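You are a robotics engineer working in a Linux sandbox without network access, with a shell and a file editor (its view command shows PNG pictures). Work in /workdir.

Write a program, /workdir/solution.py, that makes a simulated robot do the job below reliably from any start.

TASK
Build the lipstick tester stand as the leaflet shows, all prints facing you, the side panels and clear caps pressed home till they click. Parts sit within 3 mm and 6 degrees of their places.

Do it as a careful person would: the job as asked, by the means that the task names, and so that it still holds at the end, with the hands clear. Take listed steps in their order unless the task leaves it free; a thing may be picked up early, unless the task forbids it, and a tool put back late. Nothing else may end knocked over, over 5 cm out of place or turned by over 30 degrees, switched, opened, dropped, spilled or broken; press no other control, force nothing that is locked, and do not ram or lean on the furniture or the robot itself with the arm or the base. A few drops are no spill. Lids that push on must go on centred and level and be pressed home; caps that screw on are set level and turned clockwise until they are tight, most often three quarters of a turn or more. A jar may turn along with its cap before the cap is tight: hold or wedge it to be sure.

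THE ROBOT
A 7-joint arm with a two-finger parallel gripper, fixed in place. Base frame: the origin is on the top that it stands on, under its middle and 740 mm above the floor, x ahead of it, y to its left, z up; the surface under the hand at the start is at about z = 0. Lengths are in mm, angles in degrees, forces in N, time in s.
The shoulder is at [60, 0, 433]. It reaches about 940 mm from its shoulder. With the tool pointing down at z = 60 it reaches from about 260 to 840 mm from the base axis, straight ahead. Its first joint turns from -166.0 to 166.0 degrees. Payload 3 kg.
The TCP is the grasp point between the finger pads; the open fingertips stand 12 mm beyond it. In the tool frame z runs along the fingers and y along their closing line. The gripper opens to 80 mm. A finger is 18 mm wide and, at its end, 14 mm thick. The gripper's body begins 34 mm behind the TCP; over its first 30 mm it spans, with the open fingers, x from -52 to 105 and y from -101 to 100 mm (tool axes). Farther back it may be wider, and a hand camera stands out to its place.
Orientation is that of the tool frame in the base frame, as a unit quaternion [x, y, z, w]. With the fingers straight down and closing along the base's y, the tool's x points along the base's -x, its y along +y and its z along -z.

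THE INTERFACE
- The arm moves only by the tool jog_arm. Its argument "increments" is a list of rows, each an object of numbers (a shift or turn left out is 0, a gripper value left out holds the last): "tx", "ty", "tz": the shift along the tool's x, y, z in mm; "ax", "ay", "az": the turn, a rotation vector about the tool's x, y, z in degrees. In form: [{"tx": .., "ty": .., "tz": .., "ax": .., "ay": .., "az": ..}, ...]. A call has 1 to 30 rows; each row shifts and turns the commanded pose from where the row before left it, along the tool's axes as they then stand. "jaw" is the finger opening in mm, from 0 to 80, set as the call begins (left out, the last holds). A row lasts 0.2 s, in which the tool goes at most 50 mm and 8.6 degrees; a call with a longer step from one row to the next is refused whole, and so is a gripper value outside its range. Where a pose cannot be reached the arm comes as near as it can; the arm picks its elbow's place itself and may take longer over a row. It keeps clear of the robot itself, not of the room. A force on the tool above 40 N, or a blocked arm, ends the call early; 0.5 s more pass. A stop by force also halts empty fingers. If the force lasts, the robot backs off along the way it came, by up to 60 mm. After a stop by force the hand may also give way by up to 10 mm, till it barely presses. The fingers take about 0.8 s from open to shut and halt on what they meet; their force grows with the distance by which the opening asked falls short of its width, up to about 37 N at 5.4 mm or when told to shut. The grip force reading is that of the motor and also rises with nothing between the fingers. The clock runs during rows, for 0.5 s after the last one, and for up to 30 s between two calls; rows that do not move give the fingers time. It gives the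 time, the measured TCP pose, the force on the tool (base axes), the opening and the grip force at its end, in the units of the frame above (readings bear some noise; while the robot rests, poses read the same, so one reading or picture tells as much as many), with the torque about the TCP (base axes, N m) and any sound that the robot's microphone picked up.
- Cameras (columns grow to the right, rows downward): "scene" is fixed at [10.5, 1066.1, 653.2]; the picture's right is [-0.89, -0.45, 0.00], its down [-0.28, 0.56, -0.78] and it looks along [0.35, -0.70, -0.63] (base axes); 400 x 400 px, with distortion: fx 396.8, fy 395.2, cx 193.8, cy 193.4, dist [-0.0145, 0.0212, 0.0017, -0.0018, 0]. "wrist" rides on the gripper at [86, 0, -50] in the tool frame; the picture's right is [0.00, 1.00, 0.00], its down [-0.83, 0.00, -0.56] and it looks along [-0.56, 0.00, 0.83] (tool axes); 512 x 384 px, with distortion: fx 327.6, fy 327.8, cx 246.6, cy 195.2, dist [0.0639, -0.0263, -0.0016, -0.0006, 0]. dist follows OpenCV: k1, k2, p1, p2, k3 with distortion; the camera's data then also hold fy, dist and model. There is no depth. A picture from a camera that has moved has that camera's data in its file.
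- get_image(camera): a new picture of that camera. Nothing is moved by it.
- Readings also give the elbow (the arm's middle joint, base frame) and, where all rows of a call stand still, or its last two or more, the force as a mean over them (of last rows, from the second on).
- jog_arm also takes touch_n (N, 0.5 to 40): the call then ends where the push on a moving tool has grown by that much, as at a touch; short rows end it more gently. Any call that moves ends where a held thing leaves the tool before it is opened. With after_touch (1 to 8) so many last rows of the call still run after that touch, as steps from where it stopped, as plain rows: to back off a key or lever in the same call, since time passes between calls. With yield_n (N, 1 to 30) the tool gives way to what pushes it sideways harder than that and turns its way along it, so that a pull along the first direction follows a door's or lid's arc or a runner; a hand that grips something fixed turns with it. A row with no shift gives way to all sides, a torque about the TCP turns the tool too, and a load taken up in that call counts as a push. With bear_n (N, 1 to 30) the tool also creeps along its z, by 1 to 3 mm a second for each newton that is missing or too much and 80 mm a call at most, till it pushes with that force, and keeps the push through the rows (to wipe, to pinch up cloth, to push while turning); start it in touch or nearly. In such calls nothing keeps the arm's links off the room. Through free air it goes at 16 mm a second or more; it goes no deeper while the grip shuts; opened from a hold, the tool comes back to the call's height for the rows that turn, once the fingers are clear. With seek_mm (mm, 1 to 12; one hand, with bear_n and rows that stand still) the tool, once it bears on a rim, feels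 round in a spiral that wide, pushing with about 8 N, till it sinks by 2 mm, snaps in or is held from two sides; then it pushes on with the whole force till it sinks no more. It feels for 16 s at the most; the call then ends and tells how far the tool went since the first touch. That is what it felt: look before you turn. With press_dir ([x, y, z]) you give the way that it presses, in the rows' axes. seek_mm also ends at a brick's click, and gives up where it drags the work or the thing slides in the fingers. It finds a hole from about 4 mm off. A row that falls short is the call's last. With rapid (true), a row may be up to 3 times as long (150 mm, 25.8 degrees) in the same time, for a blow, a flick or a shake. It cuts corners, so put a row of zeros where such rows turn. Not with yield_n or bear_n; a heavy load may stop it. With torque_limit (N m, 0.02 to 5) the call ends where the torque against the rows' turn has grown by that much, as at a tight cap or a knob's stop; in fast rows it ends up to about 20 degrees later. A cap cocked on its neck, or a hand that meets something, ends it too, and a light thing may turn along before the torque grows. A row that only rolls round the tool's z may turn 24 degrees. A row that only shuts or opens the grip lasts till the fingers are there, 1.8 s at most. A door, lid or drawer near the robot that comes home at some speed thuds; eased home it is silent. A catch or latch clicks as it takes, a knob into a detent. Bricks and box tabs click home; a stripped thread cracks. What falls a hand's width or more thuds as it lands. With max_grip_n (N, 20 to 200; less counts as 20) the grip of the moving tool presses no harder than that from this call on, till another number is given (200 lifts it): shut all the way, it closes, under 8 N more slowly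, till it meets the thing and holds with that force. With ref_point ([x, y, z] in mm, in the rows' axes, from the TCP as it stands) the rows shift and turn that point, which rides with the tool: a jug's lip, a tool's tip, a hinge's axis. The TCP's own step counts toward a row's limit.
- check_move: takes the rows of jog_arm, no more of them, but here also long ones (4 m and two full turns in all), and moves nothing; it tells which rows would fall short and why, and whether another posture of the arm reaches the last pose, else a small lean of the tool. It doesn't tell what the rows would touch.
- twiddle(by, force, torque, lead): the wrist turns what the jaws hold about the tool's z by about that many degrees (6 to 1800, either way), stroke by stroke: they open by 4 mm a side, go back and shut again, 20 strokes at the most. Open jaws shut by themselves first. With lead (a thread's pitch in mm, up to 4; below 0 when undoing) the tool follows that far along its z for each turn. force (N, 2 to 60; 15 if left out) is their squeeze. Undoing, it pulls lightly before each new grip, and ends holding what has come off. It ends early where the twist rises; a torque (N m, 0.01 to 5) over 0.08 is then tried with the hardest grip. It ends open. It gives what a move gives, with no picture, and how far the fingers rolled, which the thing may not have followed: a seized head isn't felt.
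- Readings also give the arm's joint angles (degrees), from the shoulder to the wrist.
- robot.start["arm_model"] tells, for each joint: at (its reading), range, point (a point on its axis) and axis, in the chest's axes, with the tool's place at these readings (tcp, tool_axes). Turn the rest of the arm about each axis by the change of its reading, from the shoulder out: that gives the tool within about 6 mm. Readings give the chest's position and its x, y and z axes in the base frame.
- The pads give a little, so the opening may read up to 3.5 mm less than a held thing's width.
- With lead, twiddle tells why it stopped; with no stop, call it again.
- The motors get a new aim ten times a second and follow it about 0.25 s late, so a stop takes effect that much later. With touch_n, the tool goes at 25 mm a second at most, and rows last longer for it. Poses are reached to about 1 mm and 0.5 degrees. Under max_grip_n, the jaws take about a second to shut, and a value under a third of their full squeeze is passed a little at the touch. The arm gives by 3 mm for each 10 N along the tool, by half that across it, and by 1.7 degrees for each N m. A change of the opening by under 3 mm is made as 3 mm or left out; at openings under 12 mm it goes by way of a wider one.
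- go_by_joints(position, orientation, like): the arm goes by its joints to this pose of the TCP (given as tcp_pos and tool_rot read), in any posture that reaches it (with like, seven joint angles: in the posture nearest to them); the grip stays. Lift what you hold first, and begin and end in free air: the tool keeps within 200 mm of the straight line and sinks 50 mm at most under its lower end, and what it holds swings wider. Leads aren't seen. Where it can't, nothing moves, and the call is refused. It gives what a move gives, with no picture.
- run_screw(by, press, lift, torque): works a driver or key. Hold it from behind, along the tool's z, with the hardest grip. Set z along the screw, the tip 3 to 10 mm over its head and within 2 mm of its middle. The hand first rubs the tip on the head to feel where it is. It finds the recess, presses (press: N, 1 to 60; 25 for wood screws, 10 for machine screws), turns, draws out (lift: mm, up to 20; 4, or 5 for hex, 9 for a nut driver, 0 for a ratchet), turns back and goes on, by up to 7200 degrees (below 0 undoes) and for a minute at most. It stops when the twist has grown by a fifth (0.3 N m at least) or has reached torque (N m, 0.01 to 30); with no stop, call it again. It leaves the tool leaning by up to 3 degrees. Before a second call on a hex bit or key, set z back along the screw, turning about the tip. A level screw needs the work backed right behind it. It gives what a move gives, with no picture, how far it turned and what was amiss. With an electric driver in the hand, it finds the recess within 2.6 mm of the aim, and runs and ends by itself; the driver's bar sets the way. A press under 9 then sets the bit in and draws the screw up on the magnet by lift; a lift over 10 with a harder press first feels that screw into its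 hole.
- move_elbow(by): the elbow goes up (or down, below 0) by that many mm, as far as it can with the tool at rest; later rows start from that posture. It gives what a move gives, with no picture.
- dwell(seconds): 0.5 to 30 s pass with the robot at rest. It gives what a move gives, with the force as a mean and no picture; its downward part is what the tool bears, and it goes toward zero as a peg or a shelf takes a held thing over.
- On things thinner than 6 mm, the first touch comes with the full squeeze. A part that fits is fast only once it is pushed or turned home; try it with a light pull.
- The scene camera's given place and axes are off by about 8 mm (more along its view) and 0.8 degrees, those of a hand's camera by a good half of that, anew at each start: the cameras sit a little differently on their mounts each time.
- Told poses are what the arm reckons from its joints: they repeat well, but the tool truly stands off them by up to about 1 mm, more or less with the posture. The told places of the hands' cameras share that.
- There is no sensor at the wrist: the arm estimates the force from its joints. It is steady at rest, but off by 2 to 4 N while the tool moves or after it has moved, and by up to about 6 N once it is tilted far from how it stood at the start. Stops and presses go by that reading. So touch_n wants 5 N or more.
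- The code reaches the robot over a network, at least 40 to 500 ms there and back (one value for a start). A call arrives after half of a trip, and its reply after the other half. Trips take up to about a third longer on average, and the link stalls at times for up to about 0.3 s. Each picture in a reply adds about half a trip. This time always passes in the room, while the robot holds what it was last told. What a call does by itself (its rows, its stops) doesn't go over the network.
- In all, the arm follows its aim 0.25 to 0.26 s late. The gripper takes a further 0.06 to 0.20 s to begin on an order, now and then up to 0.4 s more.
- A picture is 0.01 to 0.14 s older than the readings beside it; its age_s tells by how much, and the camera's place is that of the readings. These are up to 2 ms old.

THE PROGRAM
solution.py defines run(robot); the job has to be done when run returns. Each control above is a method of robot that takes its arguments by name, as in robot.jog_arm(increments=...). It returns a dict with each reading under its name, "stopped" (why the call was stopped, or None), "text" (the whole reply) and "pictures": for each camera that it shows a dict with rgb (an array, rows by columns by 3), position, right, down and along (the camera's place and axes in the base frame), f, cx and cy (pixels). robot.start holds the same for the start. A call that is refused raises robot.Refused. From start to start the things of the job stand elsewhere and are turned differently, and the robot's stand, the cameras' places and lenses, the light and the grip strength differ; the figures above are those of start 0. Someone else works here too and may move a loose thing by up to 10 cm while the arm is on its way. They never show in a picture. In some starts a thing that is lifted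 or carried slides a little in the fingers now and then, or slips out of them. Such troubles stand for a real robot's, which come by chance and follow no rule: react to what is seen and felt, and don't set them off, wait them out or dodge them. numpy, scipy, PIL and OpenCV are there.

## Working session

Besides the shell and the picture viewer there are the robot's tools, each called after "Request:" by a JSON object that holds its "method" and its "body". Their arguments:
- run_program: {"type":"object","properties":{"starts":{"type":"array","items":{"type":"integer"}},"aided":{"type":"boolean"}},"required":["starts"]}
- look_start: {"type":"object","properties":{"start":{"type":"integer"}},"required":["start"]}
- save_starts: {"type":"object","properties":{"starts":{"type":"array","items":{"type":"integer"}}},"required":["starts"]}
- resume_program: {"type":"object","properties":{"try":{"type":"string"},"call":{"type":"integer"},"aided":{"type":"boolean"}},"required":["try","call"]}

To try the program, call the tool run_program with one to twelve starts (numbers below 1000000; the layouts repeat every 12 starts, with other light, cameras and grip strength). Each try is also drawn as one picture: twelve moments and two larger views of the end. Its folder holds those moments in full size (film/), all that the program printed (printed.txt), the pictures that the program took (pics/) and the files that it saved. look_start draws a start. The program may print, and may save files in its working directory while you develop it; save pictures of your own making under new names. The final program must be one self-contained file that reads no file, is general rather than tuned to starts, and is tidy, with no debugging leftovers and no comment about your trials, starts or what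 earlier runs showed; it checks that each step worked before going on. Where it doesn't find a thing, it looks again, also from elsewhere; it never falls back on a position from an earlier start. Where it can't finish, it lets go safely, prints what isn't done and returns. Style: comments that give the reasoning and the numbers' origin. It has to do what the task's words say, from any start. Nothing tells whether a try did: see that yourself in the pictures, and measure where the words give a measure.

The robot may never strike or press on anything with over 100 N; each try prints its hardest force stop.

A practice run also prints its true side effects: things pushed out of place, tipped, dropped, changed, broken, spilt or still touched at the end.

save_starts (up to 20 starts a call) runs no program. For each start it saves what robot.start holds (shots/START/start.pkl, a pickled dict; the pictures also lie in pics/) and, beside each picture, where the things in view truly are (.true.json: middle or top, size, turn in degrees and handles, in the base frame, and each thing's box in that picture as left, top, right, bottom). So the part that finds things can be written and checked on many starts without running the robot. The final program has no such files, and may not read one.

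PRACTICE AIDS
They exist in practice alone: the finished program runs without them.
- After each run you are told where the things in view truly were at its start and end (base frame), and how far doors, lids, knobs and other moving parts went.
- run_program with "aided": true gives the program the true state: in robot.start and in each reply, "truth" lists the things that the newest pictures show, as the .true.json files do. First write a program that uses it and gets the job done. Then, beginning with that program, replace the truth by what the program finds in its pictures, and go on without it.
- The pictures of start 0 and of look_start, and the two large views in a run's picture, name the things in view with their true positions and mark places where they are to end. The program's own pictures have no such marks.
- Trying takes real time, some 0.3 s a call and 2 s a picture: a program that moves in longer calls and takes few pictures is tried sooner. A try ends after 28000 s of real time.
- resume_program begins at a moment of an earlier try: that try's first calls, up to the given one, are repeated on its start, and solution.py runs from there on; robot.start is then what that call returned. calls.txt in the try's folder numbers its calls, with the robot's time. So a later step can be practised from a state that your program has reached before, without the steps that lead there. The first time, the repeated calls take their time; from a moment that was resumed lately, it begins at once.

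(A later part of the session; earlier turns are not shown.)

View /tmp/sheetA.png

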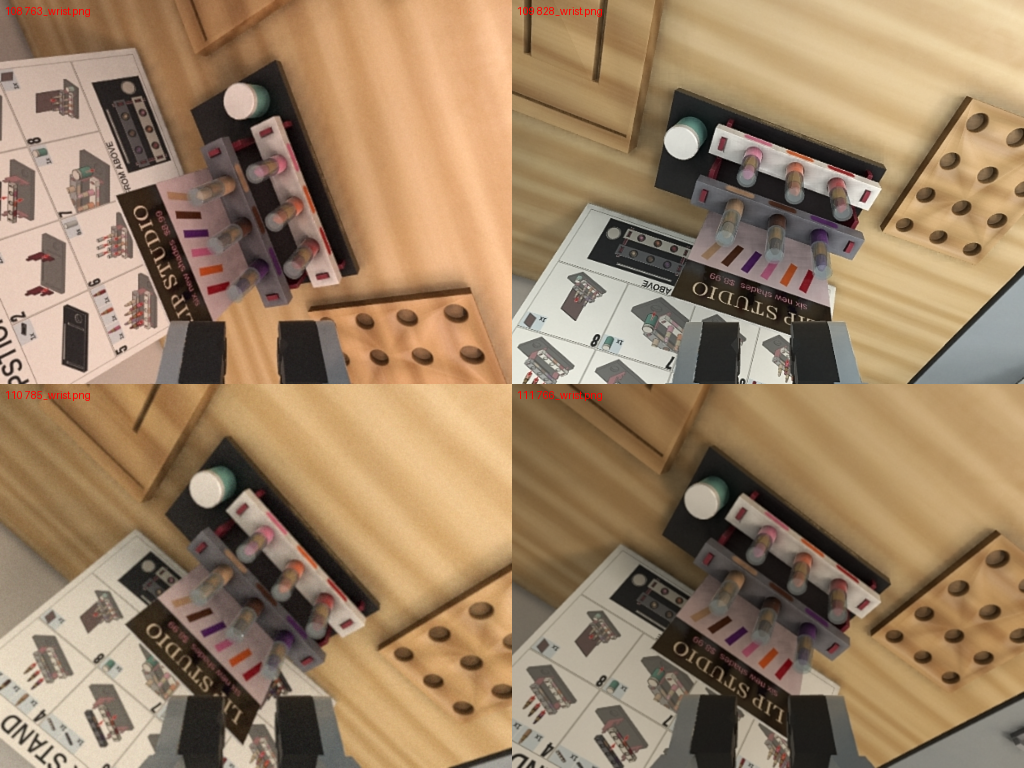

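View /tmp/sheetB.png

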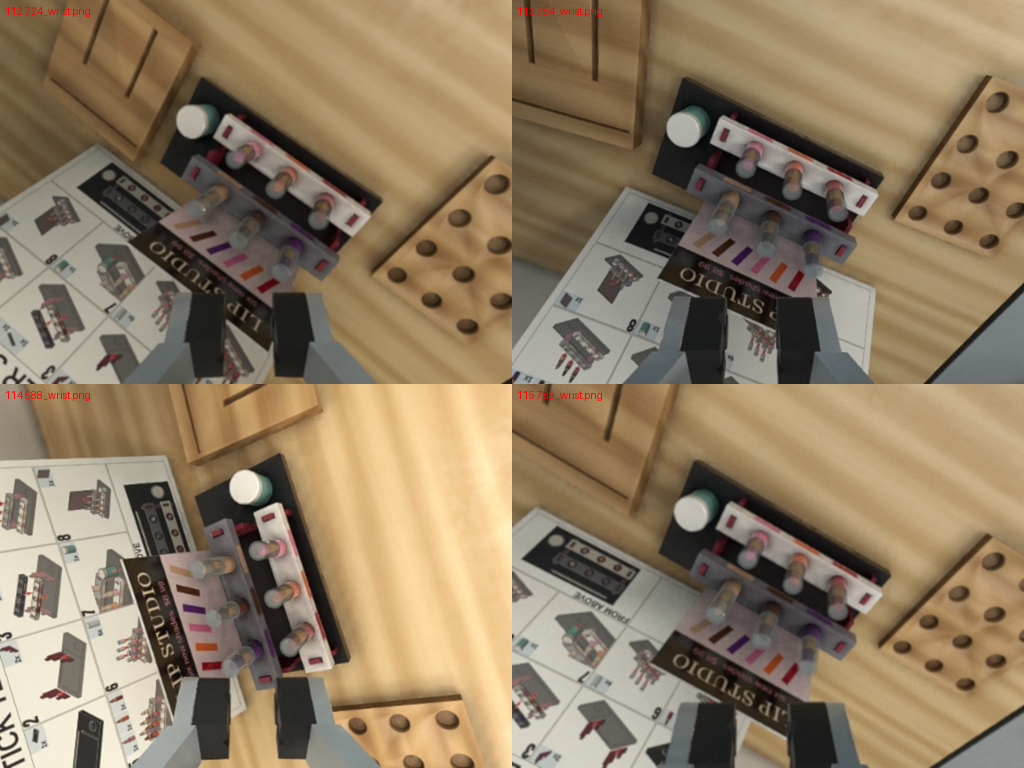

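```bash
cd /workdir && wc -l src/*.py && cat src/a_shapes.py src/b_arm.py
```

```text
   310 src/a_shapes.py
   319 src/b_arm.py
   305 src/c_plan.py
   360 src/d_eyes.py
   374 src/e_scout.py
   408 src/f_job.py
  2076 total
"""Build the lipstick tester stand as its leaflet shows.

The hand camera is first calibrated on the plinth. Every part is then found by
its colours, measured by fitting its outline, picked with a grasp that also
suits its place, felt into its seat, pressed home if it clicks, and checked.
A part that was moved or dropped is simply looked for again.

Units are mm, degrees and N. A pose is a 4 x 4 matrix in the base frame. Each
part's own frame has its origin under its middle, z up and its print facing -y.
"""
import heapq
from collections import namedtuple
from contextlib import suppress

import cv2
import numpy as np
from scipy.ndimage import gaussian_filter1d
from scipy.optimize import linear_sum_assignment
from scipy.spatial.transform import Rotation


# ------------------------------------------------------------------ geometry

X, Y, Z = np.eye(3)


def shift(x=0.0, y=0.0, z=0.0):
    T = np.eye(4)
    T[:3, 3] = x, y, z
    return T


def turn(axis, degrees):
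    return rigid(Rotation.from_euler(axis, degrees, degrees=True).as_matrix())


def rigid(R, p=(0, 0, 0)):
    T = shift(*p)
    T[:3, :3] = R
    return T


def twist(v):
    """The pose for a shift v[:3] and a rotation vector v[3:]."""
    return rigid(cv2.Rodrigues(np.radians(v[3:6]))[0], v[:3])


def twists(v):
    """The same for a stack of them."""
    T = np.tile(np.eye(4), (len(v), 1, 1))
    T[:, :3, :3], T[:, :3, 3] = Rotation.from_rotvec(v[:, 3:], degrees=True).as_matrix(), v[:, :3]
    return T


def untwist(T):
    return np.r_[T[:3, 3], Rotation.from_matrix(T[:3, :3]).as_rotvec(degrees=True)]


def inv(T):
    return np.linalg.inv(T)


def apply(T, points):
    """Points moved by one pose, or by each of a stack of poses."""
    moved = np.asarray(points) @ np.swapaxes(T[..., :3, :3], -1, -2)
    return moved + (T[:3, 3] if T.ndim == 2 else T[:, None, :3, 3])


def norm(v):
    return np.sqrt(np.sum(np.square(v), axis=-1))


def unit(v):
    return v / np.maximum(norm(v), 1e-9)[..., None]


def heading(v):
    return np.degrees(np.arctan2(v[1], v[0]))


def angle(a, b):
    return np.degrees(np.arccos(np.clip(unit(a) @ unit(b), -1, 1)))


def raised(T, height):
    return shift(z=height) @ T


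def hand_down(yaw, lean=0.0):
    """Tool axes, fingers down, the camera looking towards `yaw`. A positive
    lean swings the fingertips that way too, and so lowers the camera."""
    return turn('z', yaw) @ turn('y', 180 - lean)


# -------------------------------------------------------------------- shapes

def spread(half, step):
    """A column of values across -1..1: the middles of pieces of 2 * half at most `step` long."""
    count = int(np.ceil(2 * half / step))
    return (2 * np.arange(count)[:, None] + 1) / count - 1


class Solid(namedtuple('Solid', 'round centre half colour')):
    """A box, or a cylinder along z."""

    def distance(self, points):
        d = np.abs(points - self.centre.astype(points.dtype))
        x, y, z = (d[..., i] for i in range(3))
        z = z - self.half[2]
        if self.round:
            x = y = np.hypot(x, y) - self.half[0]
            outside = np.hypot(np.maximum(x, 0), np.maximum(z, 0))
        else:
            x, y = x - self.half[0], y - self.half[1]
            outside = np.sqrt(sum(np.maximum(c, 0) ** 2 for c in (x, y, z)))
        return outside + np.minimum(np.maximum(np.maximum(x, y), z), 0)

    def skin(self, step):
        """Points about `step` apart on the surface, edges included."""
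        x, y, z = (np.linspace(-1, 1, int(np.ceil(2 * h / step)) + 1) for h in self.half)
        if self.round:
            a = np.linspace(0, 2 * np.pi, max(8, int(6.3 * self.half[0] / step)), endpoint=False)
            grid = np.array([(np.cos(t), np.sin(t), h) for t in a for h in z] + [(0, 0, -1), (0, 0, 1)])
        else:
            grid = np.stack(np.meshgrid(x, y, z), -1).reshape(-1, 3)
            grid = grid[np.abs(grid).max(1) == 1]
        return self.centre + grid * self.half

    def patches(self, step):
        """The surface cut into patches: their middles, and their normals scaled by their areas."""
        cuts = [spread(h, step) for h in self.half]
        if self.round:
            radius, a = self.half[0], np.pi * spread(np.pi * self.half[0], min(step, 0.8 * self.half[0]))
            ring = np.cos(a) * X + np.sin(a) * Y
            side = np.vstack([ring + z * Z for z in cuts[2]])
            faces = [(side, side * (X + Y), 4 * np.pi * radius * self.half[2])]
            faces += [(np.vstack([0.7 * ring[::2], 0 * Z]) + end * Z, end * Z, np.pi * radius ** 2) for end in (-1, 1)]
        else:
            faces = [(np.array([i * u + j * v + end * w for i in cuts[k - 2] for j in cuts[k - 1]]), end * w,
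                      4 * (self.half @ u) * (self.half @ v))
                     for k, (u, v, w) in enumerate(((Y, Z, X), (Z, X, Y), (X, Y, Z))) for end in (-1, 1)]
        return (self.centre + np.vstack([p for p, _, _ in faces]) * self.half,
                np.vstack([np.broadcast_to(n, p.shape) * area / len(p) for p, n, area in faces]))

    def edges(self, eye, step):
        """Points on the edges, and on a cylinder's flanks as seen from `eye`, with their tangents."""
        if self.round:
            a = np.pi * spread(np.pi * self.half[0], step)
            lines = [(np.cos(a) * X + np.sin(a) * Y + end * Z, np.cos(a) * Y - np.sin(a) * X) for end in (-1, 1)]
            eye = (eye - self.centre)[:2]
            wide = np.arccos(min(self.half[0] / norm(eye), 1))
            lines += [(np.cos(a) * X + np.sin(a) * Y + spread(self.half[2], step) * Z, Z)
                      for a in np.radians(heading(eye)) + [-wide, wide]]
        else:
            lines = [(spread(self.half @ u, step) * u + i * v + j * w, u)
                     for u, v, w in ((X, Y, Z), (Y, Z, X), (Z, X, Y)) for i in (-1, 1) for j in (-1, 1)]
        return (self.centre + np.vstack([p for p, _ in lines]) * self.half,
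                np.vstack([np.broadcast_to(t, p.shape) for p, t in lines]))

    def span(self, eye, rays):
        """Where the lines eye + t * ray enter and leave; enter > leave for a miss."""
        eye = eye - self.centre
        safe = np.where(np.abs(rays) < 1e-9, 1e-9, rays)
        a, b = (-self.half - eye) / safe, (self.half - eye) / safe
        enter, leave = np.minimum(a, b), np.maximum(a, b)
        if not self.round:
            return enter.max(-1), leave.min(-1)
        flat = np.sum(safe[..., :2] ** 2, -1)
        middle = -(safe[..., :2] @ eye[:2]) / flat
        square = middle ** 2 - (eye[:2] @ eye[:2] - self.half[0] ** 2) / flat
        reach = np.where(square > 0, np.sqrt(np.abs(square)), -1e9)
        return np.maximum(enter[..., 2], middle - reach), np.minimum(leave[..., 2], middle + reach)


def box(x, y, z, colour=''):
    """Each of x, y and z is a range, or a width about zero."""
    spans = np.array([s if np.ndim(s) else (-s / 2, s / 2) for s in (x, y, z)], float)
    return Solid(False, spans.mean(1), np.diff(spans)[:, 0] / 2, colour)


def rod(diameter, z, colour='', x=0.0, y=0.0):
    across = np.array([-diameter, diameter]) / 2
    return box(x + across, y + across, z, colour)._replace(round=True)


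# The kit, measured on rectified close-ups from the calibrated hand camera.
SHADES = ('violet', 'cocoa', 'sand', 'ruby', 'coral', 'peony')
SHAPES = {
    'plinth': [box(286.6, 143.6, (0, 20), 'any')],
    'panel': [box(6, 100, (0, 26), 'maroon'), box(6, (0, 50), (0, 62), 'maroon'),
              box(6, (-36, -20), (0, 48), 'maroon'), box(6, (20, 36), (0, 84), 'maroon')],
    'white': [box(216, 34, (0, 18))],
    'grey': [box(216, 34, (0, 18))],
    'cap': [rod(20.7, (0, 43.8), 'clear')],
    'pot': [rod(40, (0.3, 44), 'teal'), rod(41, (44, 54), 'white')],
    'card': [box(170, 3, (0, 200), 'white')],
    'tray': [box(197, 147, (0, 18))],
    'rack': [box(192, (-70, 132), (0, 26))],
    'leaflet': [box(423, (0, 4), (0, 303), 'white')],
    'easel': [box(416, (0, 197), (-4, 0)), box(256, (70, 197), (0, 130))],  # its foot, and its two ribs
    'mount': [box((-190, 146), (-131, 213), (60, 100)), rod(270, (0, 60))],
    'column': [rod(165, (100, 500))],
    'pole': [rod(80, (100, 1200))],
    # Keep-outs: the wall, the shop's goods beside the kit's patch, and all that is not yet surveyed.
    'wall': [box(3000, (0, 400), (0, 1200))],
    'goods': [box((0, 400), 900, (0, 140))],
    'sign': [box((0, 400), (0, 400), (0, 320))],
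    'unseen': [box(4000, 4000, (-600, 0))],
}
KEEP_OUTS = ('easel', 'wall', 'goods', 'sign', 'unseen')
# Cocoa and sand are one hue, darker or lighter, and are told apart only side by side.
SHAPES.update({shade: [rod(20.6, (0, 36), hue), rod(15.9, (36, 56), 'gold'), rod(12, (56, 72), hue)]
               for shade, hue in zip(SHADES, ('violet', 'brown', 'brown', 'ruby', 'coral', 'peony'))})
# Prints and holes, as skins that only the camera cares about. The sides of the
# plinth and the bars mirror the table, so that their tops alone show their colour.
MARKS = {
    'plinth': [box(286.6, 143.6, (19.9, 20.01), 'black')],
    'card': [box(170, (-1.6, -1.5), (0, 145), 'pink'), box(170, (-1.6, -1.5), (145, 200))],
    'tray': [rod(22.5, (18, 18.1), 'hole', 51.5 * (i - 1.5), 51.5 * (j - 1)) for i in range(4) for j in range(3)],
}
MARKS.update({bar: [box(216, 34, (18, 18.1), bar)] + [rod(22.4, (18.1, 18.2), 'hole', x) for x in (-54, 0, 54)]
              for bar in ('white', 'grey')})
MARKS.update({shade: [rod(12.2, (65, 76), 'any')] for shade in SHADES})  # the tip is cut aslant


class Thing:
    def __init__(self, kind, pose, margin=0.0):
        self.take_for(kind)
        self.pose = pose
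        self.margin = margin  # how much more room it needs, being less well known
        self.seat = None  # its place on the stand, once it is there
        self.home = False  # if it has clicked there, where it has to
        self.sure = False  # if it is known which way round it is
        self.askew = False  # if it leans on something
        self.steady = False  # if it has been missed, but turned out not to have moved
        self.cleared = False  # if it is known to be out of the stand's shadow
        self.views = []  # the pictures that it was found in, while it has not been moved
        self.suits = None  # for a lipstick, how well each shade suits it
        self.mishaps = 0

    def take_for(self, kind):
        self.kind, self.solids = kind, SHAPES[kind]
        self.looks = self.solids + MARKS.get(kind, [])
        self.coloured = [s for s in self.looks if s.colour not in ('', 'any')]
        self.round = self.solids[0].round
        self.height = max(s.centre[2] + s.half[2] for s in self.solids)

    def skin(self, step=10):
        return np.vstack([s.skin(step) for s in self.solids])

    def middle(self):
        return apply(self.pose, [0, 0, self.height / 2])

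    def upright(self):
        return self.pose[2, 2] > 0.9

    def lying(self):
        return abs(self.pose[2, 2]) < 0.7 if self.round else abs(self.pose[2, self.solids[0].half.argmin()]) > 0.8

    def inverted(self):
        return self.round and self.pose[2, 2] < -0.7

    def hit(self, eye, rays):
        """For each ray, how far it goes to the thing, and the solid that it meets."""
        back = inv(self.pose)
        spans = np.array([s.span(apply(back, eye), rays @ back[:3, :3].T) for s in self.looks])
        depth = np.where((spans[:, 0] < spans[:, 1]) & (spans[:, 0] > 0), spans[:, 0], np.inf)
        return depth.min(0), depth.argmin(0)

    def distance(self, points):
        local = apply(inv(self.pose).astype(points.dtype), points)
        return np.min([s.distance(local) for s in self.solids], axis=0) - self.margin


def flipped(thing):
    """The pose that fills the same room the other way round."""
    return thing.pose @ (shift(z=thing.height) @ turn('x', 180) if thing.round else turn('z', 180))


# The hand in the tool frame, from the given figures and pictures of its sides:
# palm, body, the block opposite the camera, the camera and its stalk.
HAND = np.vstack([
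    box(38, 196, (-40, -34)).skin(9), box(46, 206, (-60, -44)).skin(14),
    box(60, 206, (-115, -75)).skin(25), box((-54, -30), 34, (-82, -45)).skin(9),
    apply(shift(94, 0, -66) @ turn('y', -34), box(26, 30, 26).skin(9)),
    apply(shift(55, 0, -85) @ turn('y', -25), box(60, 10, 10).skin(10)),
    box(88, (-92, 60), (-165, -115)).skin(28)])
FINGER = np.vstack([box(18, (0, 14), (-8, 12)).skin(5), box(20, (6, 22), (-18, -14)).skin(7),
                    box(21, (12, 27), (-34, -23)).skin(7)])


def fingers(opening):
    one = FINGER + [0, opening / 2, 0]
    return np.vstack([one, one * [1, -1, 1]])


def room_around(points, things, enough=30.0):
    """For each of a stack of point sets, its least distance to the things."""
    points = points.astype(np.float32)
    room = np.full(len(points), enough)
    for thing in things:
        corners = apply(thing.pose, thing.skin(1e3))
        pad = enough + thing.margin + 0.1 * thing.solids[0].half[0] * thing.round
        low, high = corners.min(0) - pad, corners.max(0) + pad
        near = points[..., 2] < high[2]
        for i in range(2):
            near &= (points[..., i] > low[i]) & (points[..., i] < high[i])
        if near.any():
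            np.minimum.at(room, np.nonzero(near)[0], thing.distance(points[near]))
    return room


# ---------------------------------------------------------------- kinematics

class Kinematics:
    """The arm as robot.start describes it. Joint angles are in degrees, and
    every method takes a stack of them, to weigh many candidates at once."""

    def __init__(self, start):
        model = start['arm_model']
        chest = shift(*start['chest position'])
        self.at = np.array(model['at'])
        self.low, self.high = np.array(model['range']).T
        self.points = apply(chest, model['point'])
        self.axes = unit(np.array(model['axis']))
        tool_axes = Rotation.from_matrix(np.array(model['tool_axes']).T).as_matrix()
        self.tool = chest @ rigid(tool_axes, model['tcp'])
        self.shoulder = self.points[0]

    def forward(self, q):
        """The tool's poses, and a point and the direction of each joint's axis."""
        R, t = np.tile(np.eye(3), (len(q), 1, 1)), np.zeros((len(q), 3))
        points, axes = [], []
        for point, axis, change in zip(self.points, self.axes, np.radians(q - self.at).T):
            points.append(R @ point + t)
            axes.append(R @ axis)
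            K, change = np.cross(np.eye(3), axis), change[:, None, None]
            R = R @ (np.eye(3) + np.sin(change) * K + (1 - np.cos(change)) * (K @ K))
            t = points[-1] - R @ point
        T = np.tile(np.eye(4), (len(q), 1, 1))
        T[:, :3, :3], T[:, :3, 3] = R, t
        return T @ self.tool, np.stack(points, 1), np.stack(axes, 1)

    def solve(self, goals, q, rounds=14, settle=False):
< truncated lines 352-357 >
...goals[:, :3, :3] @ T[:, :3, :3].transpose(0, 2, 1))
            miss = np.hstack([(goals - T)[:, :3, 3] / 300, spin.as_rotvec()])
            if k == rounds:
                return q, norm(miss) < 0.002
            J = np.concatenate([np.cross(axes, T[:, None, :3, 3] - points) / 300, axes], 2)
            pull = np.maximum(self.low + 15 - q, 0) - np.maximum(q - self.high + 15, 0)
            weight = (pull != 0) * 1.0
            pull[:, 2], weight[:, 2] = -q[:, 2], 0.1
            weight *= 0.03 * 0.7 ** k if settle and k < rounds - 5 else 0
            damping = 1e-5 + 0.1 * np.sum(miss ** 2, 1)
            normal = J @ J.transpose(0, 2, 1) + (weight + damping[:, None])[:, None] * np.eye(7)
            want = J @ miss[..., None] + (weight * np.radians(pull))[..., None]
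            step = np.degrees(np.linalg.solve(normal, want)[..., 0])
            step *= np.minimum(1, 30 / (np.abs(step).max(1) + 1e-9))[:, None]
            q = np.clip(q + step, self.low + 0.5, self.high - 0.5)

    def within(self, goals):
        """A quick test of reach: up to the wrist, 207 mm behind the TCP, the links add up to 808 mm."""
        return norm(goals[:, :3, 3] - 207 * goals[:, :3, 2] - self.shoulder) < 808

    def postures(self, goals):
        """The easiest posture for each goal and its strain, infinite if there
        is none. Wrist bent either way and straight are tried in turn."""
        best, strain = np.zeros((len(goals), 7)), np.full(len(goals), np.inf)
        wrists = goals[:, :3, 3] - 207 * goals[:, :3, 2] - self.shoulder
        for swing, bend in ((0, 0), (-25, 70), (25, -70), (0, 140), (0, -140)):
            todo = np.nonzero((strain > 3) & self.within(goals))[0]
            if not len(todo):
                break
            q = np.tile([0.0, 25, swing, 115, bend, 40, 0], (len(todo), 1))
            q[:, 0] = heading(wrists[todo].T) - swing
            rest = inv(self.forward(q)[0]) @ goals[todo]
            roll = np.degrees(np.arctan2(rest[:, 1, 0] - rest[:, 0, 1], rest[:, 0, 0] + rest[:, 1, 1]))
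            lowest = (self.low[6] + self.high[6]) / 2 - 180
            q[:, 6] = (roll - lowest) % 360 + lowest
            q, fits = self.solve(goals[todo], q, 30, settle=True)
            new = np.where(fits, self.strain(q), np.inf)
            better = new < strain[todo]
            best[todo[better]], strain[todo[better]] = q[better], new[better]
        return best, strain

    def strain(self, q):
        """Grows near a joint's limit, with a swung elbow and with a straight one."""
        spare = np.minimum(q - self.low, self.high - q)
        spare[:, 3] = np.minimum(spare[:, 3], 0.6 * np.abs(q[:, 3] - 27))
        return np.sum(np.maximum(1 - spare / 15, 0) ** 2, 1) * 8 + np.abs(q[:, 2]) / 25 + (q[:, 4] / 100) ** 2


# -------------------------------------------------------------------- motion

class Trouble(Exception):
    """A step did not work out; the caller looks again and tries anew."""


class NoWay(Trouble):
    """There is no room for a move, which therefore was not begun."""


class Lost(Trouble):
    """A thing is not where it should be; `places` are where to look for it."""

    def __init__(self, thing, places=None):
        super().__init__(f'the {thing.kind} is not where it should be')
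        self.thing, self.places = thing, [thing.middle()] if places is None else places


class Arm:
    """Moves the tool, keeping clear of `things`."""

    def __init__(self, robot):
        self.robot = robot
        self.kin = Kinematics(robot.start)
        self.things = [Thing('mount', shift(), 4), Thing('pole', shift(-150, 180)),
                       Thing('column', shift(*self.kin.shoulder[:2]), 10)]
        self.held = self.hold = None  # the thing in the fingers, and its pose in the tool frame
        self.grip = 0.0  # the opening with which it was taken
        self.random = np.random.default_rng(0)
        self.clicked = False  # set by a click, cleared by whoever listens for one
        self.reply = robot.start
        self.take(robot.start)
        self.aim = self.pose

    def take(self, reply):
        """Note a reply's readings, and raise the alarm if the fingers have shut on nothing."""
        self.reply, before = reply, np.array(self.reply['tcp_pos'])
        self.pose = rigid(Rotation.from_quat(reply['tool_rot']).as_matrix(), reply['tcp_pos'])
        self.q = np.array(reply['joint angles'])
        self.width = reply['width']
        self.clicked |= any(sound in str(reply.get('heard')) for sound in ('snap', 'click'))
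        if self.held and (self.width < 0.4 * self.grip or 'left the tool' in str(reply['stopped'])):
            thing, self.held, self.aim = self.held, None, self.pose
            raise Lost(thing, [(before + self.pose[:3, 3]) / 2, before])
        return reply

    def obstacles(self, but=()):
        return [t for t in self.things if t is not self.held and t not in but]

    def bodies(self, but=()):
        """The obstacles that are really there, and so can hide something."""
        return [t for t in self.obstacles(but) if t.kind not in KEEP_OUTS]

    def sag(self):
        """How far the load may slide down and still be held. Only the card has so long a hold to lose."""
        return 25 if self.held and self.held.kind == 'card' else 0

    def hand_room(self, poses, opening, but=(), enough=30.0):
        """Room around the hand. The fingertips may come right down to the table."""
        body, tips = apply(poses, HAND), apply(poses, fingers(opening))
        room = room_around(np.hstack([body, tips]), self.obstacles(but), enough)
        room = np.minimum(room, 2 * body[..., 2].min(1))
        return np.where(tips[..., 2].min(1) < 0, -1, room)

    def link_room(self, q):
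        """Room around the forearm and wrist, as balls 62 mm in radius (they
        bulge by 75 mm along the sixth axis), and between hand and upper arm."""
        T, joints, axes = self.kin.forward(q)
        elbow, wrist, flange = joints[:, 3], joints[:, 5], joints[:, 6]
        balls = [elbow + (wrist - elbow) * s for s in np.linspace(0, 1, 7)]
        balls += [wrist + 75 * axes[:, 5], wrist + 65 * axes[:, 5] + (elbow - wrist) / 4]
        balls = np.stack(balls + [flange - back * T[:, :3, 2] for back in (60, 107, 135)], 1)
        outer = [t for t in self.obstacles() if t.kind != 'column']
        room = np.minimum(room_around(balls, outer, 100.0), balls[..., 2].min(1)) - 62
        upper = np.stack([joints[:, 1] + (elbow - joints[:, 1]) * s for s in (0.2, 0.5, 0.8)], 1)
        gaps = norm(apply(T, HAND[::12])[:, :, None] - upper[:, None])
        return np.minimum(room, gaps.min((1, 2)) - 85)

    def path_room(self, q):
        """Room at each posture of a free move, for the load too."""
        poses = self.kin.forward(q)[0]
        points = [HAND[::2], fingers(self.width)[::2]]
        if self.held:
            points += [apply(self.hold, self.held.skin(12) - sag * Z) for sag in {0, self.sag()}]
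        points = apply(poses, np.vstack(points))
        room = np.minimum(room_around(points, self.obstacles()), points[..., 2].min(1))
        return np.minimum(room, self.link_room(q))

    def jog(self, goals, step=30.0, still=0, **options):
        """Go through the poses in straight lines, then stand for `still` rows. A row
        may have 50 mm and 8.6 degrees, and a call 30 rows."""
        rows, here = [], self.aim
        for goal in np.reshape(goals, (-1, 4, 4)):
            way = untwist(inv(here) @ goal)
            count = int(np.ceil(max(norm(way[:3]) / step, norm(way[3:]) / 7, 1e-6)))
            stops = [twist(way * k / count) for k in range(count + 1)]
            rows += [untwist(inv(a) @ b) for a, b in zip(stops, stops[1:])]
            here = goal
        rows += [np.zeros(6)] * still
        rows = [dict(zip(('tx', 'ty', 'tz', 'ax', 'ay', 'az'), map(float, row))) for row in rows]
        for first in range(0, len(rows), 30):
            if self.take(self.robot.jog_arm(increments=rows[first:first + 30], **options))['stopped']:
                break
        feeling = self.reply['stopped'] or 'bear_n' in options
        self.aim = self.pose if feeling or not self.is_at(here, 2.5) else here
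        return self.reply

    def is_at(self, goal, within):
        miss = untwist(inv(self.pose) @ goal)
        return norm(miss[:3]) < within and norm(miss[3:]) < within

    def line(self, goal, step=30.0, **options):
        """Go straight to a pose. After a press the robot's own aim lies deeper
        than the tool, by an untold amount, which a second try makes up."""
        for _ in range(2):
            if self.jog(goal, step, **options)['stopped']:
                break
            if self.is_at(goal, 2.5):
                return
        raise Trouble(f"a move fell short ({self.reply['stopped']})")

    def jaws(self, opening, still=1, **options):
        return self.jog(self.aim, still=still, jaw=float(opening), **options)

    def swing(self, q, longest=50.0):
        """Go to the posture q by the joints. Over a long leg the robot may
        choose a way of its own, so no joint turns by more than `longest`."""
        for stop in np.linspace(self.q, q, int(np.abs(q - self.q).max() / longest) + 2)[1:]:
            goal = self.kin.forward(stop[None])[0][0]
            try:
                self.take(self.robot.go_by_joints(
                    position=goal[:3, 3].tolist(), like=stop.tolist(),
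                    orientation=Rotation.from_matrix(goal[:3, :3]).as_quat().tolist()))
            except self.robot.Refused as refusal:
                if longest < 10:
                    raise Trouble(f'a move was refused ({refusal})') from None
                self.swing(stop, longest / 2)
            arrived = not self.reply['stopped'] and self.is_at(goal, 6)
            self.aim = goal if arrived else self.pose  # later rows count from the aim, not from the reading
            if not arrived:
                raise Trouble(f"a move fell short ({self.reply['stopped']})")

    def column(self, pose, q):
        """Heights straight above a pose that the arm can rise to, with their postures."""
        heights = np.array([0, 20, 45, 75, 110, 150, 200, 260.0])
        above, fits = self.kin.solve(np.array([raised(pose, h) for h in heights]), q)
        above[0], fits[0] = q, True
        room = self.path_room(above)
        fits[1:] &= (room[1:] >= min(room[0], 10) - 3) & (np.abs(np.diff(above, axis=0)).max(1) < 35)
        good = np.logical_and.accumulate(fits)
        good &= room >= min(room[good].max(), 10)
        return heights[good], above[good]

    def is_free(self, a, b, room_a, room_b, wanted):
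        """If the joints can go straight from a to b, with the wanted room except
        near tighter ends, and within what go_by_joints allows the tool."""
        q = np.linspace(a, b, int(np.abs(b - a).max() / 2.5) + 5)
        tcp = self.kin.forward(q)[0][:, :3, 3]
        if (tcp[:, 2].min() < min(tcp[0, 2], tcp[-1, 2]) - 35
                or norm(tcp - np.linspace(tcp[0], tcp[-1], len(q))).max() > 150):
            return False
        need = np.minimum(wanted, np.minimum(room_a - 2 + 0.2 * norm(tcp - tcp[0]),
                                             room_b - 2 + 0.2 * norm(tcp - tcp[-1])))
        return all((self.path_room(q[k::4]) >= need[k::4]).all() for k in (2, 0, 1, 3))

    def detours(self, q, other):
        """Random postures: some a little above q, some on the way from
        it to a high posture in which the tool is over all on the table."""
        pose = self.kin.forward(q[None])[0][0]
        steps = self.random.normal([0, 0, 50, 0, 0, 0], [70, 70, 50, 8, 8, 8], (30, 6))
        steps[:8, 2:] = 5, 0, 0, 0  # level ones lead out from under something
        close, fits = self.kin.solve(np.array([shift(*s[:3]) @ pose @ twist(s * [0, 0, 0, 1, 1, 1])
                                               for s in steps]), q)
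        between = q + (other - q) * self.random.uniform(-0.1, 0.5, (15, 1))
        high = np.array([[b[0] + b[2], -10, 0, 130, 0, 60, b[6] + b[4]] for b in between])
        far = between + (high - between) * self.random.uniform(0.2, 1, (15, 1))
        return np.clip(np.vstack([close[fits], far]), self.kin.low + 3, self.kin.high - 3)

    def route(self, goal, q_goal, rooms=(20, 20, 12, 12, 8, 8)):
        """A free way: straight up, across by the joints, and straight down.
        Low ways come first, so that a load has least far to fall. It is the
        shortest path through a few postures, each leg tested only when needed.
        If there is none, other postures are tried, and with less room."""
        lifts, first = self.column(self.pose, self.q)
        drops, last = self.column(goal, q_goal)
        vias = np.vstack([self.detours(first[min(3, len(first) - 1)], q_goal),
                          self.detours(last[min(3, len(last) - 1)], self.q)])
        nodes = np.vstack([first, last, vias[self.path_room(vias) > rooms[0] + 0.5]])
        room, z = self.path_room(nodes), self.kin.forward(nodes)[0][:, 2, 3]
        queue, done = [(lift, i, (i,)) for i, lift in enumerate(lifts)], set()
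        for _ in range(6000):
            if not queue:
                break
            cost, i, path = heapq.heappop(queue)
            if i < 0:
                return lifts[path[0]], nodes[list(path)]
            j = path[max(len(path) - 2, 0)]
            if i in done or (j != i and not self.is_free(nodes[j], nodes[i], room[j], room[i], rooms[0])):
                continue
            done.add(i)
            if 0 <= i - len(first) < len(last):
                heapq.heappush(queue, (cost + drops[i - len(first)], -1, path))
            for k in set(range(len(first), len(nodes))) - done:
                leg = 150 + np.abs(nodes[k] - nodes[i]).max() + 0.3 * (z[i] + z[k])
                heapq.heappush(queue, (cost + leg, k, path + (k,)))
        if len(rooms) == 1:
            raise NoWay('there is no free way')
        return self.route(goal, q_goal, rooms[1:])

    def travel(self, goal, q_goal=None):
        """Go to a pose in free air."""
        if q_goal is None:
            q, strain = self.kin.postures(goal[None])
            if not np.isfinite(strain[0]):
                raise NoWay('a pose is out of reach')
            q_goal = q[0]
        if self.path_room(q_goal[None])[0] < -2:
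            raise NoWay('something is in the way')
        near = np.abs(q_goal - self.q).max() < 25
        if near:
            room = self.path_room(np.linspace(self.q, q_goal, 8))
            near = room.min() > min(room[0], room[-1], 14) - 1
        if not near:
            for _ in range(3):  # on the way up the robot picks its own posture
                lift, stops = self.route(goal, q_goal)
                if lift:
                    self.line(raised(self.pose, lift))
                if np.abs(stops[0] - self.q).max() < 12:
                    break
            for q in stops[1:]:
                self.swing(q)
        self.line(goal)
```

```bash
cd /workdir && cat src/c_plan.py
```

```text
# ------------------------------------------------------------------ grasping

# Costs add up lean, lack of room and strain on the joints: under 9 is easy, over 25 barely possible.
# pose: of the tool in the part's frame; width: of the part there; cost: 0 for the
# best hold; slack: how much wider the part is to fingers that come askew.
Grasp = namedtuple('Grasp', 'pose width cost slack', defaults=[0])
# Where the tool is to be, the arm's posture at the start of its last straight
# stretch, that start, and the finger opening that fits in there.
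Stance = namedtuple('Stance', 'cost pose q start opening')
NO_STANCE = Stance(np.inf, None, None, None, None)
Way = namedtuple('Way', 'cost grasp stance')


def tip_depth(lean):
    """How far the lowest corner of a leaning finger (18 mm wide) is under the TCP."""
    return 12.7 * abs(np.cos(np.radians(lean))) + 9 * abs(np.sin(np.radians(lean)))


def round_grasps(thing):
    """Side grasps; a lean of 0 is from the part's top. Those near 45 degrees
    suit a part both lying and standing, so they can turn it upright."""
    radius = thing.solids[0].half[0]
    for lean in (0, 10, -10, 20, -20, 30, -30, 38, -38, 45, -45):
        if thing.kind in SHADES:  # by the sleeve, since the palm must clear the tip
            height, width = 37 + tip_depth(lean), 16
        else:
            height, width = thing.height - 14, 2 * radius
        yield Grasp(shift(z=height) @ hand_down(0, lean), width, (lean / 25) ** 2)
    for lean in (45, 50, 70, 90, -90, -110, -135):
        back = max(0, tip_depth(90 - lean) + 1 - radius) * np.sign(lean)  # tips off the table
        height = {'cap': 28, 'pot': 34}.get(thing.kind, 31) if abs(lean) < 60 else 22
        yield Grasp(shift(-back, 0, height) @ hand_down(0, lean), 2 * radius, 1 + (abs(lean) - 45) / 45)


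def awkward_round_grasps(thing, random):
    """Random grasps that come askew, by the ends or with the very fingertips,
    to fetch a part from beside something or from the end of the arm's reach."""
    radius, lipstick, standing = thing.solids[0].half[0], thing.kind in SHADES, abs(thing.pose[2, 2]) > 0.7
    width, side = 16 if lipstick and standing else 2 * radius, resting_poses(thing)[1]
    most, count = (32, 250) if standing else (15, 900)  # the closing line's tilt, which the table limits
    for yaw, lean, tilt, off in random.uniform([0, -52, -most, 0], [360, 52, most, 1], (count, 4)):
        tool = turn('z', yaw) @ turn('x', tilt) @ hand_down(0, lean)
        skew = abs(tilt) if standing else 90 - abs(90 - yaw % 180)
        sin, cos = np.sin(np.radians(skew)), np.cos(np.radians(skew))
        span = min(thing.height * sin + width * cos, (width + 18 * sin) / cos)  # over the ends, or a pad's edges
        tips = [apply(tool, finger)[:, 2].min() for finger in np.split(fingers(span + 6), 2)]
        cost = 4 + (tilt / 9) ** 2 + 4 * sin * cos
        if standing:
            height = 37 - min(tips) if lipstick else thing.height - 14
            tool = shift(*-off * 12 * tool[:2, 2], height) @ tool
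            yield Grasp(tool, width, cost + 3 * off ** 2, 2 * np.ceil((span - width) / 2))
        elif max(tips) - min(tips) < radius - 1 and (skew < 35 or not lipstick):  # its tip is soft
            along = -6 - 12 * off if lipstick else (2 * off - 1) * max(0, 10 - skew / 4)
            aside = 7 * (2 * off - 1) ** 3 * (skew > 78)
            tool = shift(along, aside, max(radius, 1.5 - min(tips))) @ tool
            yield Grasp(inv(side) @ tool, width, cost + abs(aside) / 2, 2 * np.ceil((span - width) / 2))


def hold_of(grasp):
    """The part's pose in the shut fingers: taken up to 40 degrees askew, it turns square to the pads."""
    hold = inv(grasp.pose)
    if grasp.slack and abs(hold[1, 2]) < 0.65:
        return rigid(Rotation.align_vectors(hold[:3, 2] * (X + Z), hold[:3, 2])[0].as_matrix()) @ hold
    return hold


def flat_grasps(thing):
    """Grasps across the part's thickness, from above."""
    for side in (1, -1):
        for lean in (0, 10, -10, 20, -20, 30, -30):
            cost = (lean / 20) ** 2
            if thing.kind == 'panel':  # on the tall half, but near the middle
                yield Grasp(shift(0, 9, 56 + abs(lean) / 7) @ hand_down(90 * side, lean), 6, cost)
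            elif thing.kind == 'card':  # off the middle, so that the camera sees down one edge
                if lean <= 0:
                    yield Grasp(shift(-28 * side, 0, 175 - 0.55 * lean) @ hand_down(90 - 90 * side, lean), 3, cost)
            elif abs(lean) <= 20:
                for along, tips in ((0, 2), (27, 2), (-27, 2), (0, 9)):  # a shallow hold lifts the palm
                    yield Grasp(shift(along, 0, tip_depth(lean) + tips) @ hand_down(90 - 90 * side, lean),
                                34, cost + abs(along) / 12 + (tips - 2) / 3)


def awkward_flat_grasps(thing, random):
    """Random grasps across any of the boxes that make up a fallen part."""
    down, floor = -thing.pose[2, :3], apply(thing.pose, thing.skin(1e3))[:, 2].min()
    pad = np.array([(x, 0, z) for x in np.arange(-8, 9, 2) for z in np.arange(-7, 12, 2)])  # 4 mm2 a point
    for _ in range(1200):
        solid = thing.solids[random.integers(len(thing.solids))]
        across = np.eye(3)[random.integers(3)] * random.choice([-1, 1])
        width = 2 * abs(solid.half @ across)
        if width > 64 or abs(down @ across) > 0.75:
            continue
        along = unit(down - (down @ across) * across)
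        point = solid.centre + solid.half * random.uniform(-1, 1, 3) * (1 - np.abs(across))
        lean = np.clip(random.normal(0, 50), -45, 45)  # 45 degrees either way stands a flat part up
        tool = rigid(np.c_[np.cross(across, along), across, along], point) @ turn('y', lean)
        hand = np.vstack([fingers(width + 6), fingers(max(width + 12, 14)), HAND])
        sunk = floor + 1.2 - apply(thing.pose @ tool, hand[:2 * len(FINGER)])[:, 2].min()
        tool = tool @ shift(z=-max(sunk, 0) / (down @ tool[:3, 2]))
        area = 4 * np.sum(solid.distance(apply(tool, pad)) < 0)
        way_in = apply(thing.pose @ tool, np.vstack([hand, hand - 15 * Z, hand - 30 * Z]))
        if area > 15 and thing.distance(way_in).min() + thing.margin > 1.5:
            yield Grasp(tool, width, 3 + 100 / area + norm(point - Z * thing.height / 3) / 15)


def grasps_for(thing):
    return list(round_grasps(thing) if thing.round else flat_grasps(thing))


def awkward_grasps_for(thing, random):
    return list((awkward_round_grasps if thing.round else awkward_flat_grasps)(thing, random))


def grounded(thing, axis, degrees):
    """The pose of a part that is turned so, and touches the table with its middle over the origin."""
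    pose = turn(axis, degrees) @ shift(z=-thing.height / 2)
    return raised(pose, -apply(pose, thing.skin(1e3))[:, 2].min())


def resting_poses(thing):
    """The steady poses of a part, under four times as high as wide. A cap looks alike on either end."""
    turns = [('y', 0), ('y', 90), ('x', 180), ('y', -90), ('x', 90), ('x', -90)]
    poses = [grounded(thing, *t) for t in turns[:3 if thing.kind == 'pot' else 2 if thing.round else 6]]
    sizes = np.ptp(apply(np.array(poses), thing.skin(1e3)), axis=1)
    return [pose for pose, size in zip(poses, sizes) if size[2] < 4 * size[:2].min()]


class Planner:
    """Chooses grasps that have room and can be reached at both ends of a move."""

    def __init__(self, arm, scout):
        self.arm, self.scout = arm, scout

    def stances(self, thing, poses, grasps, rise=None, but=()):
        """For each pose of the thing and each grasp, the best stance. To pick,
        the tool comes along its axis; to set down, from `rise` mm above."""
        index, tools = [], []
        holds = [inv(hold_of(grasp)) if rise else grasp.pose for grasp in grasps]
        for i, pose in enumerate(poses):
            spins = [0]
            if thing.round:  # if it lies, its x axis is spun to point down or up
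                spins = range(0, 360, 15) if abs(pose[2, 2]) > 0.7 else heading(-pose[2]) + np.array([0, 180])
            spun = pose @ np.array([turn('z', spin) for spin in spins])
            for j, hold in enumerate(holds):
                level = thing.round and (rise or not grasps[j].slack)  # if the closing line has to be
                steep = [T for T in spun @ hold if T[2, 2] < -0.6 and (abs(T[2, 1]) < 0.3 or not level)]
                tools += steep
                index += [(i, j)] * len(steep)
        best = [[NO_STANCE] * len(grasps) for _ in poses]
        if not tools:
            return best
        index, tools, kin = np.array(index), np.array(tools), self.arm.kin
        starts = shift(z=rise) @ tools if rise else tools @ shift(z=-55)
        widths = np.array([grasps[j].width + grasps[j].slack for j in index[:, 1]])
        cost, opening = np.full(len(tools), np.inf), widths + 0.0
        for gap, penalty in ((12, 0), (6, 1.5)):  # the fingers open less where it is tight
            for width in set(widths):
                todo = np.nonzero((widths == width) & (cost > penalty) & kin.within(tools))[0]
                room = np.full(len(todo), 12.0)
                for path in (tools, (tools + starts) / 2, starts, raised(tools, 25)):
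                    live = room > 1
                    if live.any():
                        room[live] = np.minimum(room[live], self.arm.hand_room(
                            path[todo[live]], max(width + gap, 14), (thing, *but), 12.0))
                new = np.where(room > 1, ((12 - room) / 3.5) ** 2 + penalty, np.inf)
                opening[todo[new < cost[todo]]] = max(width + gap, 14)
                cost[todo] = np.minimum(cost[todo], new)
        live = np.nonzero(np.isfinite(cost))[0]
        if len(live):
            q, strain = kin.postures(tools[live])
            q_start, fits = kin.solve(starts[live], q)
            fits &= np.isfinite(strain) & (np.abs(q_start - q).max(1) < 40)
            fits &= np.minimum(self.arm.link_room(q), self.arm.link_room(q_start)) > 8
            total = cost[live] + (strain + kin.strain(q_start)) / 2
            for k in np.nonzero(fits)[0]:
                n = live[k]
                i, j = index[n]
                if total[k] < best[i][j].cost:
                    best[i][j] = Stance(total[k], tools[n], q_start[k], starts[n], opening[n])
        return best

    def ways(self, thing, but=()):
        """The ways to pick a thing up, were the things `but` gone; the best first."""
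        ways = []
        for awkward in (False, True):
            if all(way.cost > 9 for way in ways) or not (thing.round or thing.upright()):
                grasps = awkward_grasps_for(thing, self.arm.random) if awkward else grasps_for(thing)
                if thing.inverted():  # its foot serves as its top
                    grasps = [g._replace(pose=inv(thing.pose) @ flipped(thing) @ g.pose) for g in grasps]
                stances = self.stances(thing, [thing.pose], grasps, but=but)[0]
                ways += [Way(g.cost + s.cost, g, s) for g, s in zip(grasps, stances) if s is not NO_STANCE]
        return sorted(ways, key=lambda way: way.cost)

    def ease(self, thing, but):
        return min([way.cost for way in self.ways(thing, but)], default=np.inf)

    def outlets(self, thing):
        """The level directions in which a part can slide to where it may be grasped; the shortest way first."""
        skin, others, found = apply(thing.pose, thing.skin(6)), self.arm.bodies([thing]), []
        least = min(room_around(skin[None], others)[0], 3) - 1.5  # it may be touching something already
        for way in [turn('z', side)[:3, 0] for side in range(0, 360, 15)]:
            for far in (50, 100, 200):
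                track = skin + np.arange(10, far + 1, 10)[:, None, None] * way
                if room_around(track, others).min() < least or self.scout.inland(track[-1] + 40 * way).min() < 0:
                    break
                cost = self.ease(Thing(thing.kind, shift(*far * way) @ thing.pose), [thing])
                if np.isfinite(cost):
                    found.append((cost + far / 5, way))
                    break
        return [way for _, way in sorted(found, key=lambda outlet: outlet[0])]

    def push_room(self, thing, tools, way):
        """For 40 mm pushes with the shut fingers that begin at these poses: the least of
        their margins, their poses (above, at the part, at the end) and their first postures."""
        arm, kin = self.arm, self.arm.kin
        paths = np.stack([tools @ shift(z=-35), tools, shift(*40 * way) @ tools], 1)
        # Within 12 mm the tips have to meet the part, and near its middle, or it would only spin.
        tips = apply(tools, fingers(0)) + 12 * way
        aside = np.abs((tips - thing.middle()) @ np.cross(Z, way)) - 0.3 * thing.solids[0].half.max()
        margins = [-np.maximum(thing.distance(tips), aside).min(1), tips[..., 2].min(1)]
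        margins += [arm.hand_room(paths[:, k], 0, [thing] * (k == 2), 12.0) for k in range(3)]
        q, strain = kin.postures(tools)
        for k in (2, 1, 0):
            there, fits = kin.solve(paths[:, k], q)
            margins.append(np.where(fits & np.isfinite(strain), arm.link_room(there) - 6, -np.inf))
        return np.min(margins, axis=0), paths, there

    def push(self, thing):
        """A push towards the open, as poses and a first posture. The fingers may come at any
        slant; the few that fit in are bred from the best of random ones, with ever less scatter."""
        random, skin = self.arm.random, apply(thing.pose, thing.skin(6))
        for way in self.outlets(thing):
            slants = twists(random.uniform(-50, 50, (500, 6)) * [0, 0, 0, 1, 1, 0])
            rolls = [hand_down(yaw) for yaw in random.uniform(0, 360, 500)]
            backs = random.uniform(12, ((thing.middle() - skin) @ way).max() + 18, 500)
            tools = np.array([shift(*thing.middle() - back * way + 14 * Z) for back in backs]) @ slants @ rolls
            for scatter in np.geomspace(6, 1, 12):
                room, paths, q = self.push_room(thing, tools, way)
                best = np.argsort(-room)[:20]
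                brood = random.choice(tools[best], 130) @ twists(random.normal(0, scatter, (130, 6)))
                tools = np.vstack([tools[best], brood])
            if room[best[0]] > 1.5:
                return paths[best[0]], q[best[0]]
        raise NoWay(f'the {thing.kind} is out of reach')

    def spots(self, thing):
        """Free places on the table in front of the stand, the roomiest first."""
        grid = apply(self.scout.plinth.pose, [(x, y, 12) for x in range(-260, 181, 40) for y in range(-390, -119, 30)])
        reach = norm(grid[:, :2] - self.arm.kin.shoulder[:2])
        grid = grid[(reach > 330) & (reach < 640) & (self.scout.inland(grid) > 90)]  # it might roll
        room = room_around(grid[:, None], self.arm.obstacles([thing]), 130.0)
        chosen = []
        for k in np.argsort(-room):
            if all(norm(grid[k] - c) > 70 for c in chosen):
                chosen.append(grid[k])
        return chosen[:5]

    def rests(self, thing, pose):
        """A resting pose at the free places, turned every way."""
        yaws = [0] if thing.round and abs(pose[2, 2]) > 0.9 else range(0, 360, 30)
        rests = np.array([shift(*spot[:2]) @ turn('z', yaw) @ pose for spot in self.spots(thing) for yaw in yaws])
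        return rests[room_around(apply(rests, thing.skin()), self.arm.obstacles([thing])) > 25] if len(rests) else []

    def slots(self, thing):
        """A fallen panel can stand only in the rack, but either way round. Gives the free poses there."""
        if thing.kind != 'panel' or thing.upright():
            return []
        poses = np.array([slot @ turn('z', yaw) for slot in self.scout.slots for yaw in (0, 180)])
        others = [t for t in self.arm.obstacles([thing]) if t.kind != 'rack']
        return poses[room_around(apply(poses, thing.skin()), others) > 3]

    def stopovers(self, thing, ways, seat, rise, but):
        """The choices for setting a part down on its way. Each is costed with the grasp that follows it."""
        slots, few = self.slots(thing), ways[:10] if thing.round else ways[::len(ways) // 40 + 1]
        # Near the table the hand can't turn a full 90 degrees, so what is upside down is let tip over.
        poses = [grounded(thing, 'y', a) for a in (105, 120)] if thing.inverted() else resting_poses(thing)
        places = [(pose, self.rests(thing, pose), few) for pose in poses] + [(shift(), slots, ways)]
        for pose, rests, firsts in (place for place in places if len(place[1])):
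            grasps = grasps_for(thing)
            if not thing.round and pose[2, 2] < 0.9:
                grasps = awkward_grasps_for(Thing(thing.kind, pose), self.arm.random)
            onward = np.array([[s.cost for s in row] for row in self.stances(thing, [seat, *slots], grasps, rise, but)])
            onward[1:] += 6  # for one more stop
            grasps = [g._replace(cost=g.cost + cost) for g, cost in zip(grasps, onward.min(0)) if np.isfinite(cost)]
            grasps = sorted(grasps, key=lambda grasp: grasp.cost)[:16]
            for rest, downs, ups in zip(rests, self.stances(thing, rests, [way.grasp for way in firsts], 35),
                                        self.stances(thing, rests, grasps)):
                later = min([40] + [grasp.cost + up.cost for grasp, up in zip(grasps, ups)])
                yield from (((way.cost + down.cost) / 2 + later + 3, way, rest) for way, down in zip(firsts, downs))

    def plan(self, thing, seat, rise, but, limit):
        """The way to pick a thing up, and where to set it down: in its seat or,
        if that costs over `limit`, at a place from where it is better to take."""
        ways, choices = self.ways(thing)[:24 if thing.round else None], []
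        if limit > 0:
            seated = self.stances(thing, [seat], [way.grasp for way in ways], rise, but)[0]
            choices += [(way.cost + down.cost, way, seat) for way, down in zip(ways, seated)]
        if ways and thing.kind != 'card' and all(cost > limit for cost, _, _ in choices):  # it can't be had flat
            choices += self.stopovers(thing, ways, seat, rise, but)
        cost, way, rest = min(choices, key=lambda choice: choice[0], default=(np.inf, None, None))
        if not np.isfinite(cost):
            raise NoWay(f'no grasp of the {thing.kind} has room')
        return way, rest
```

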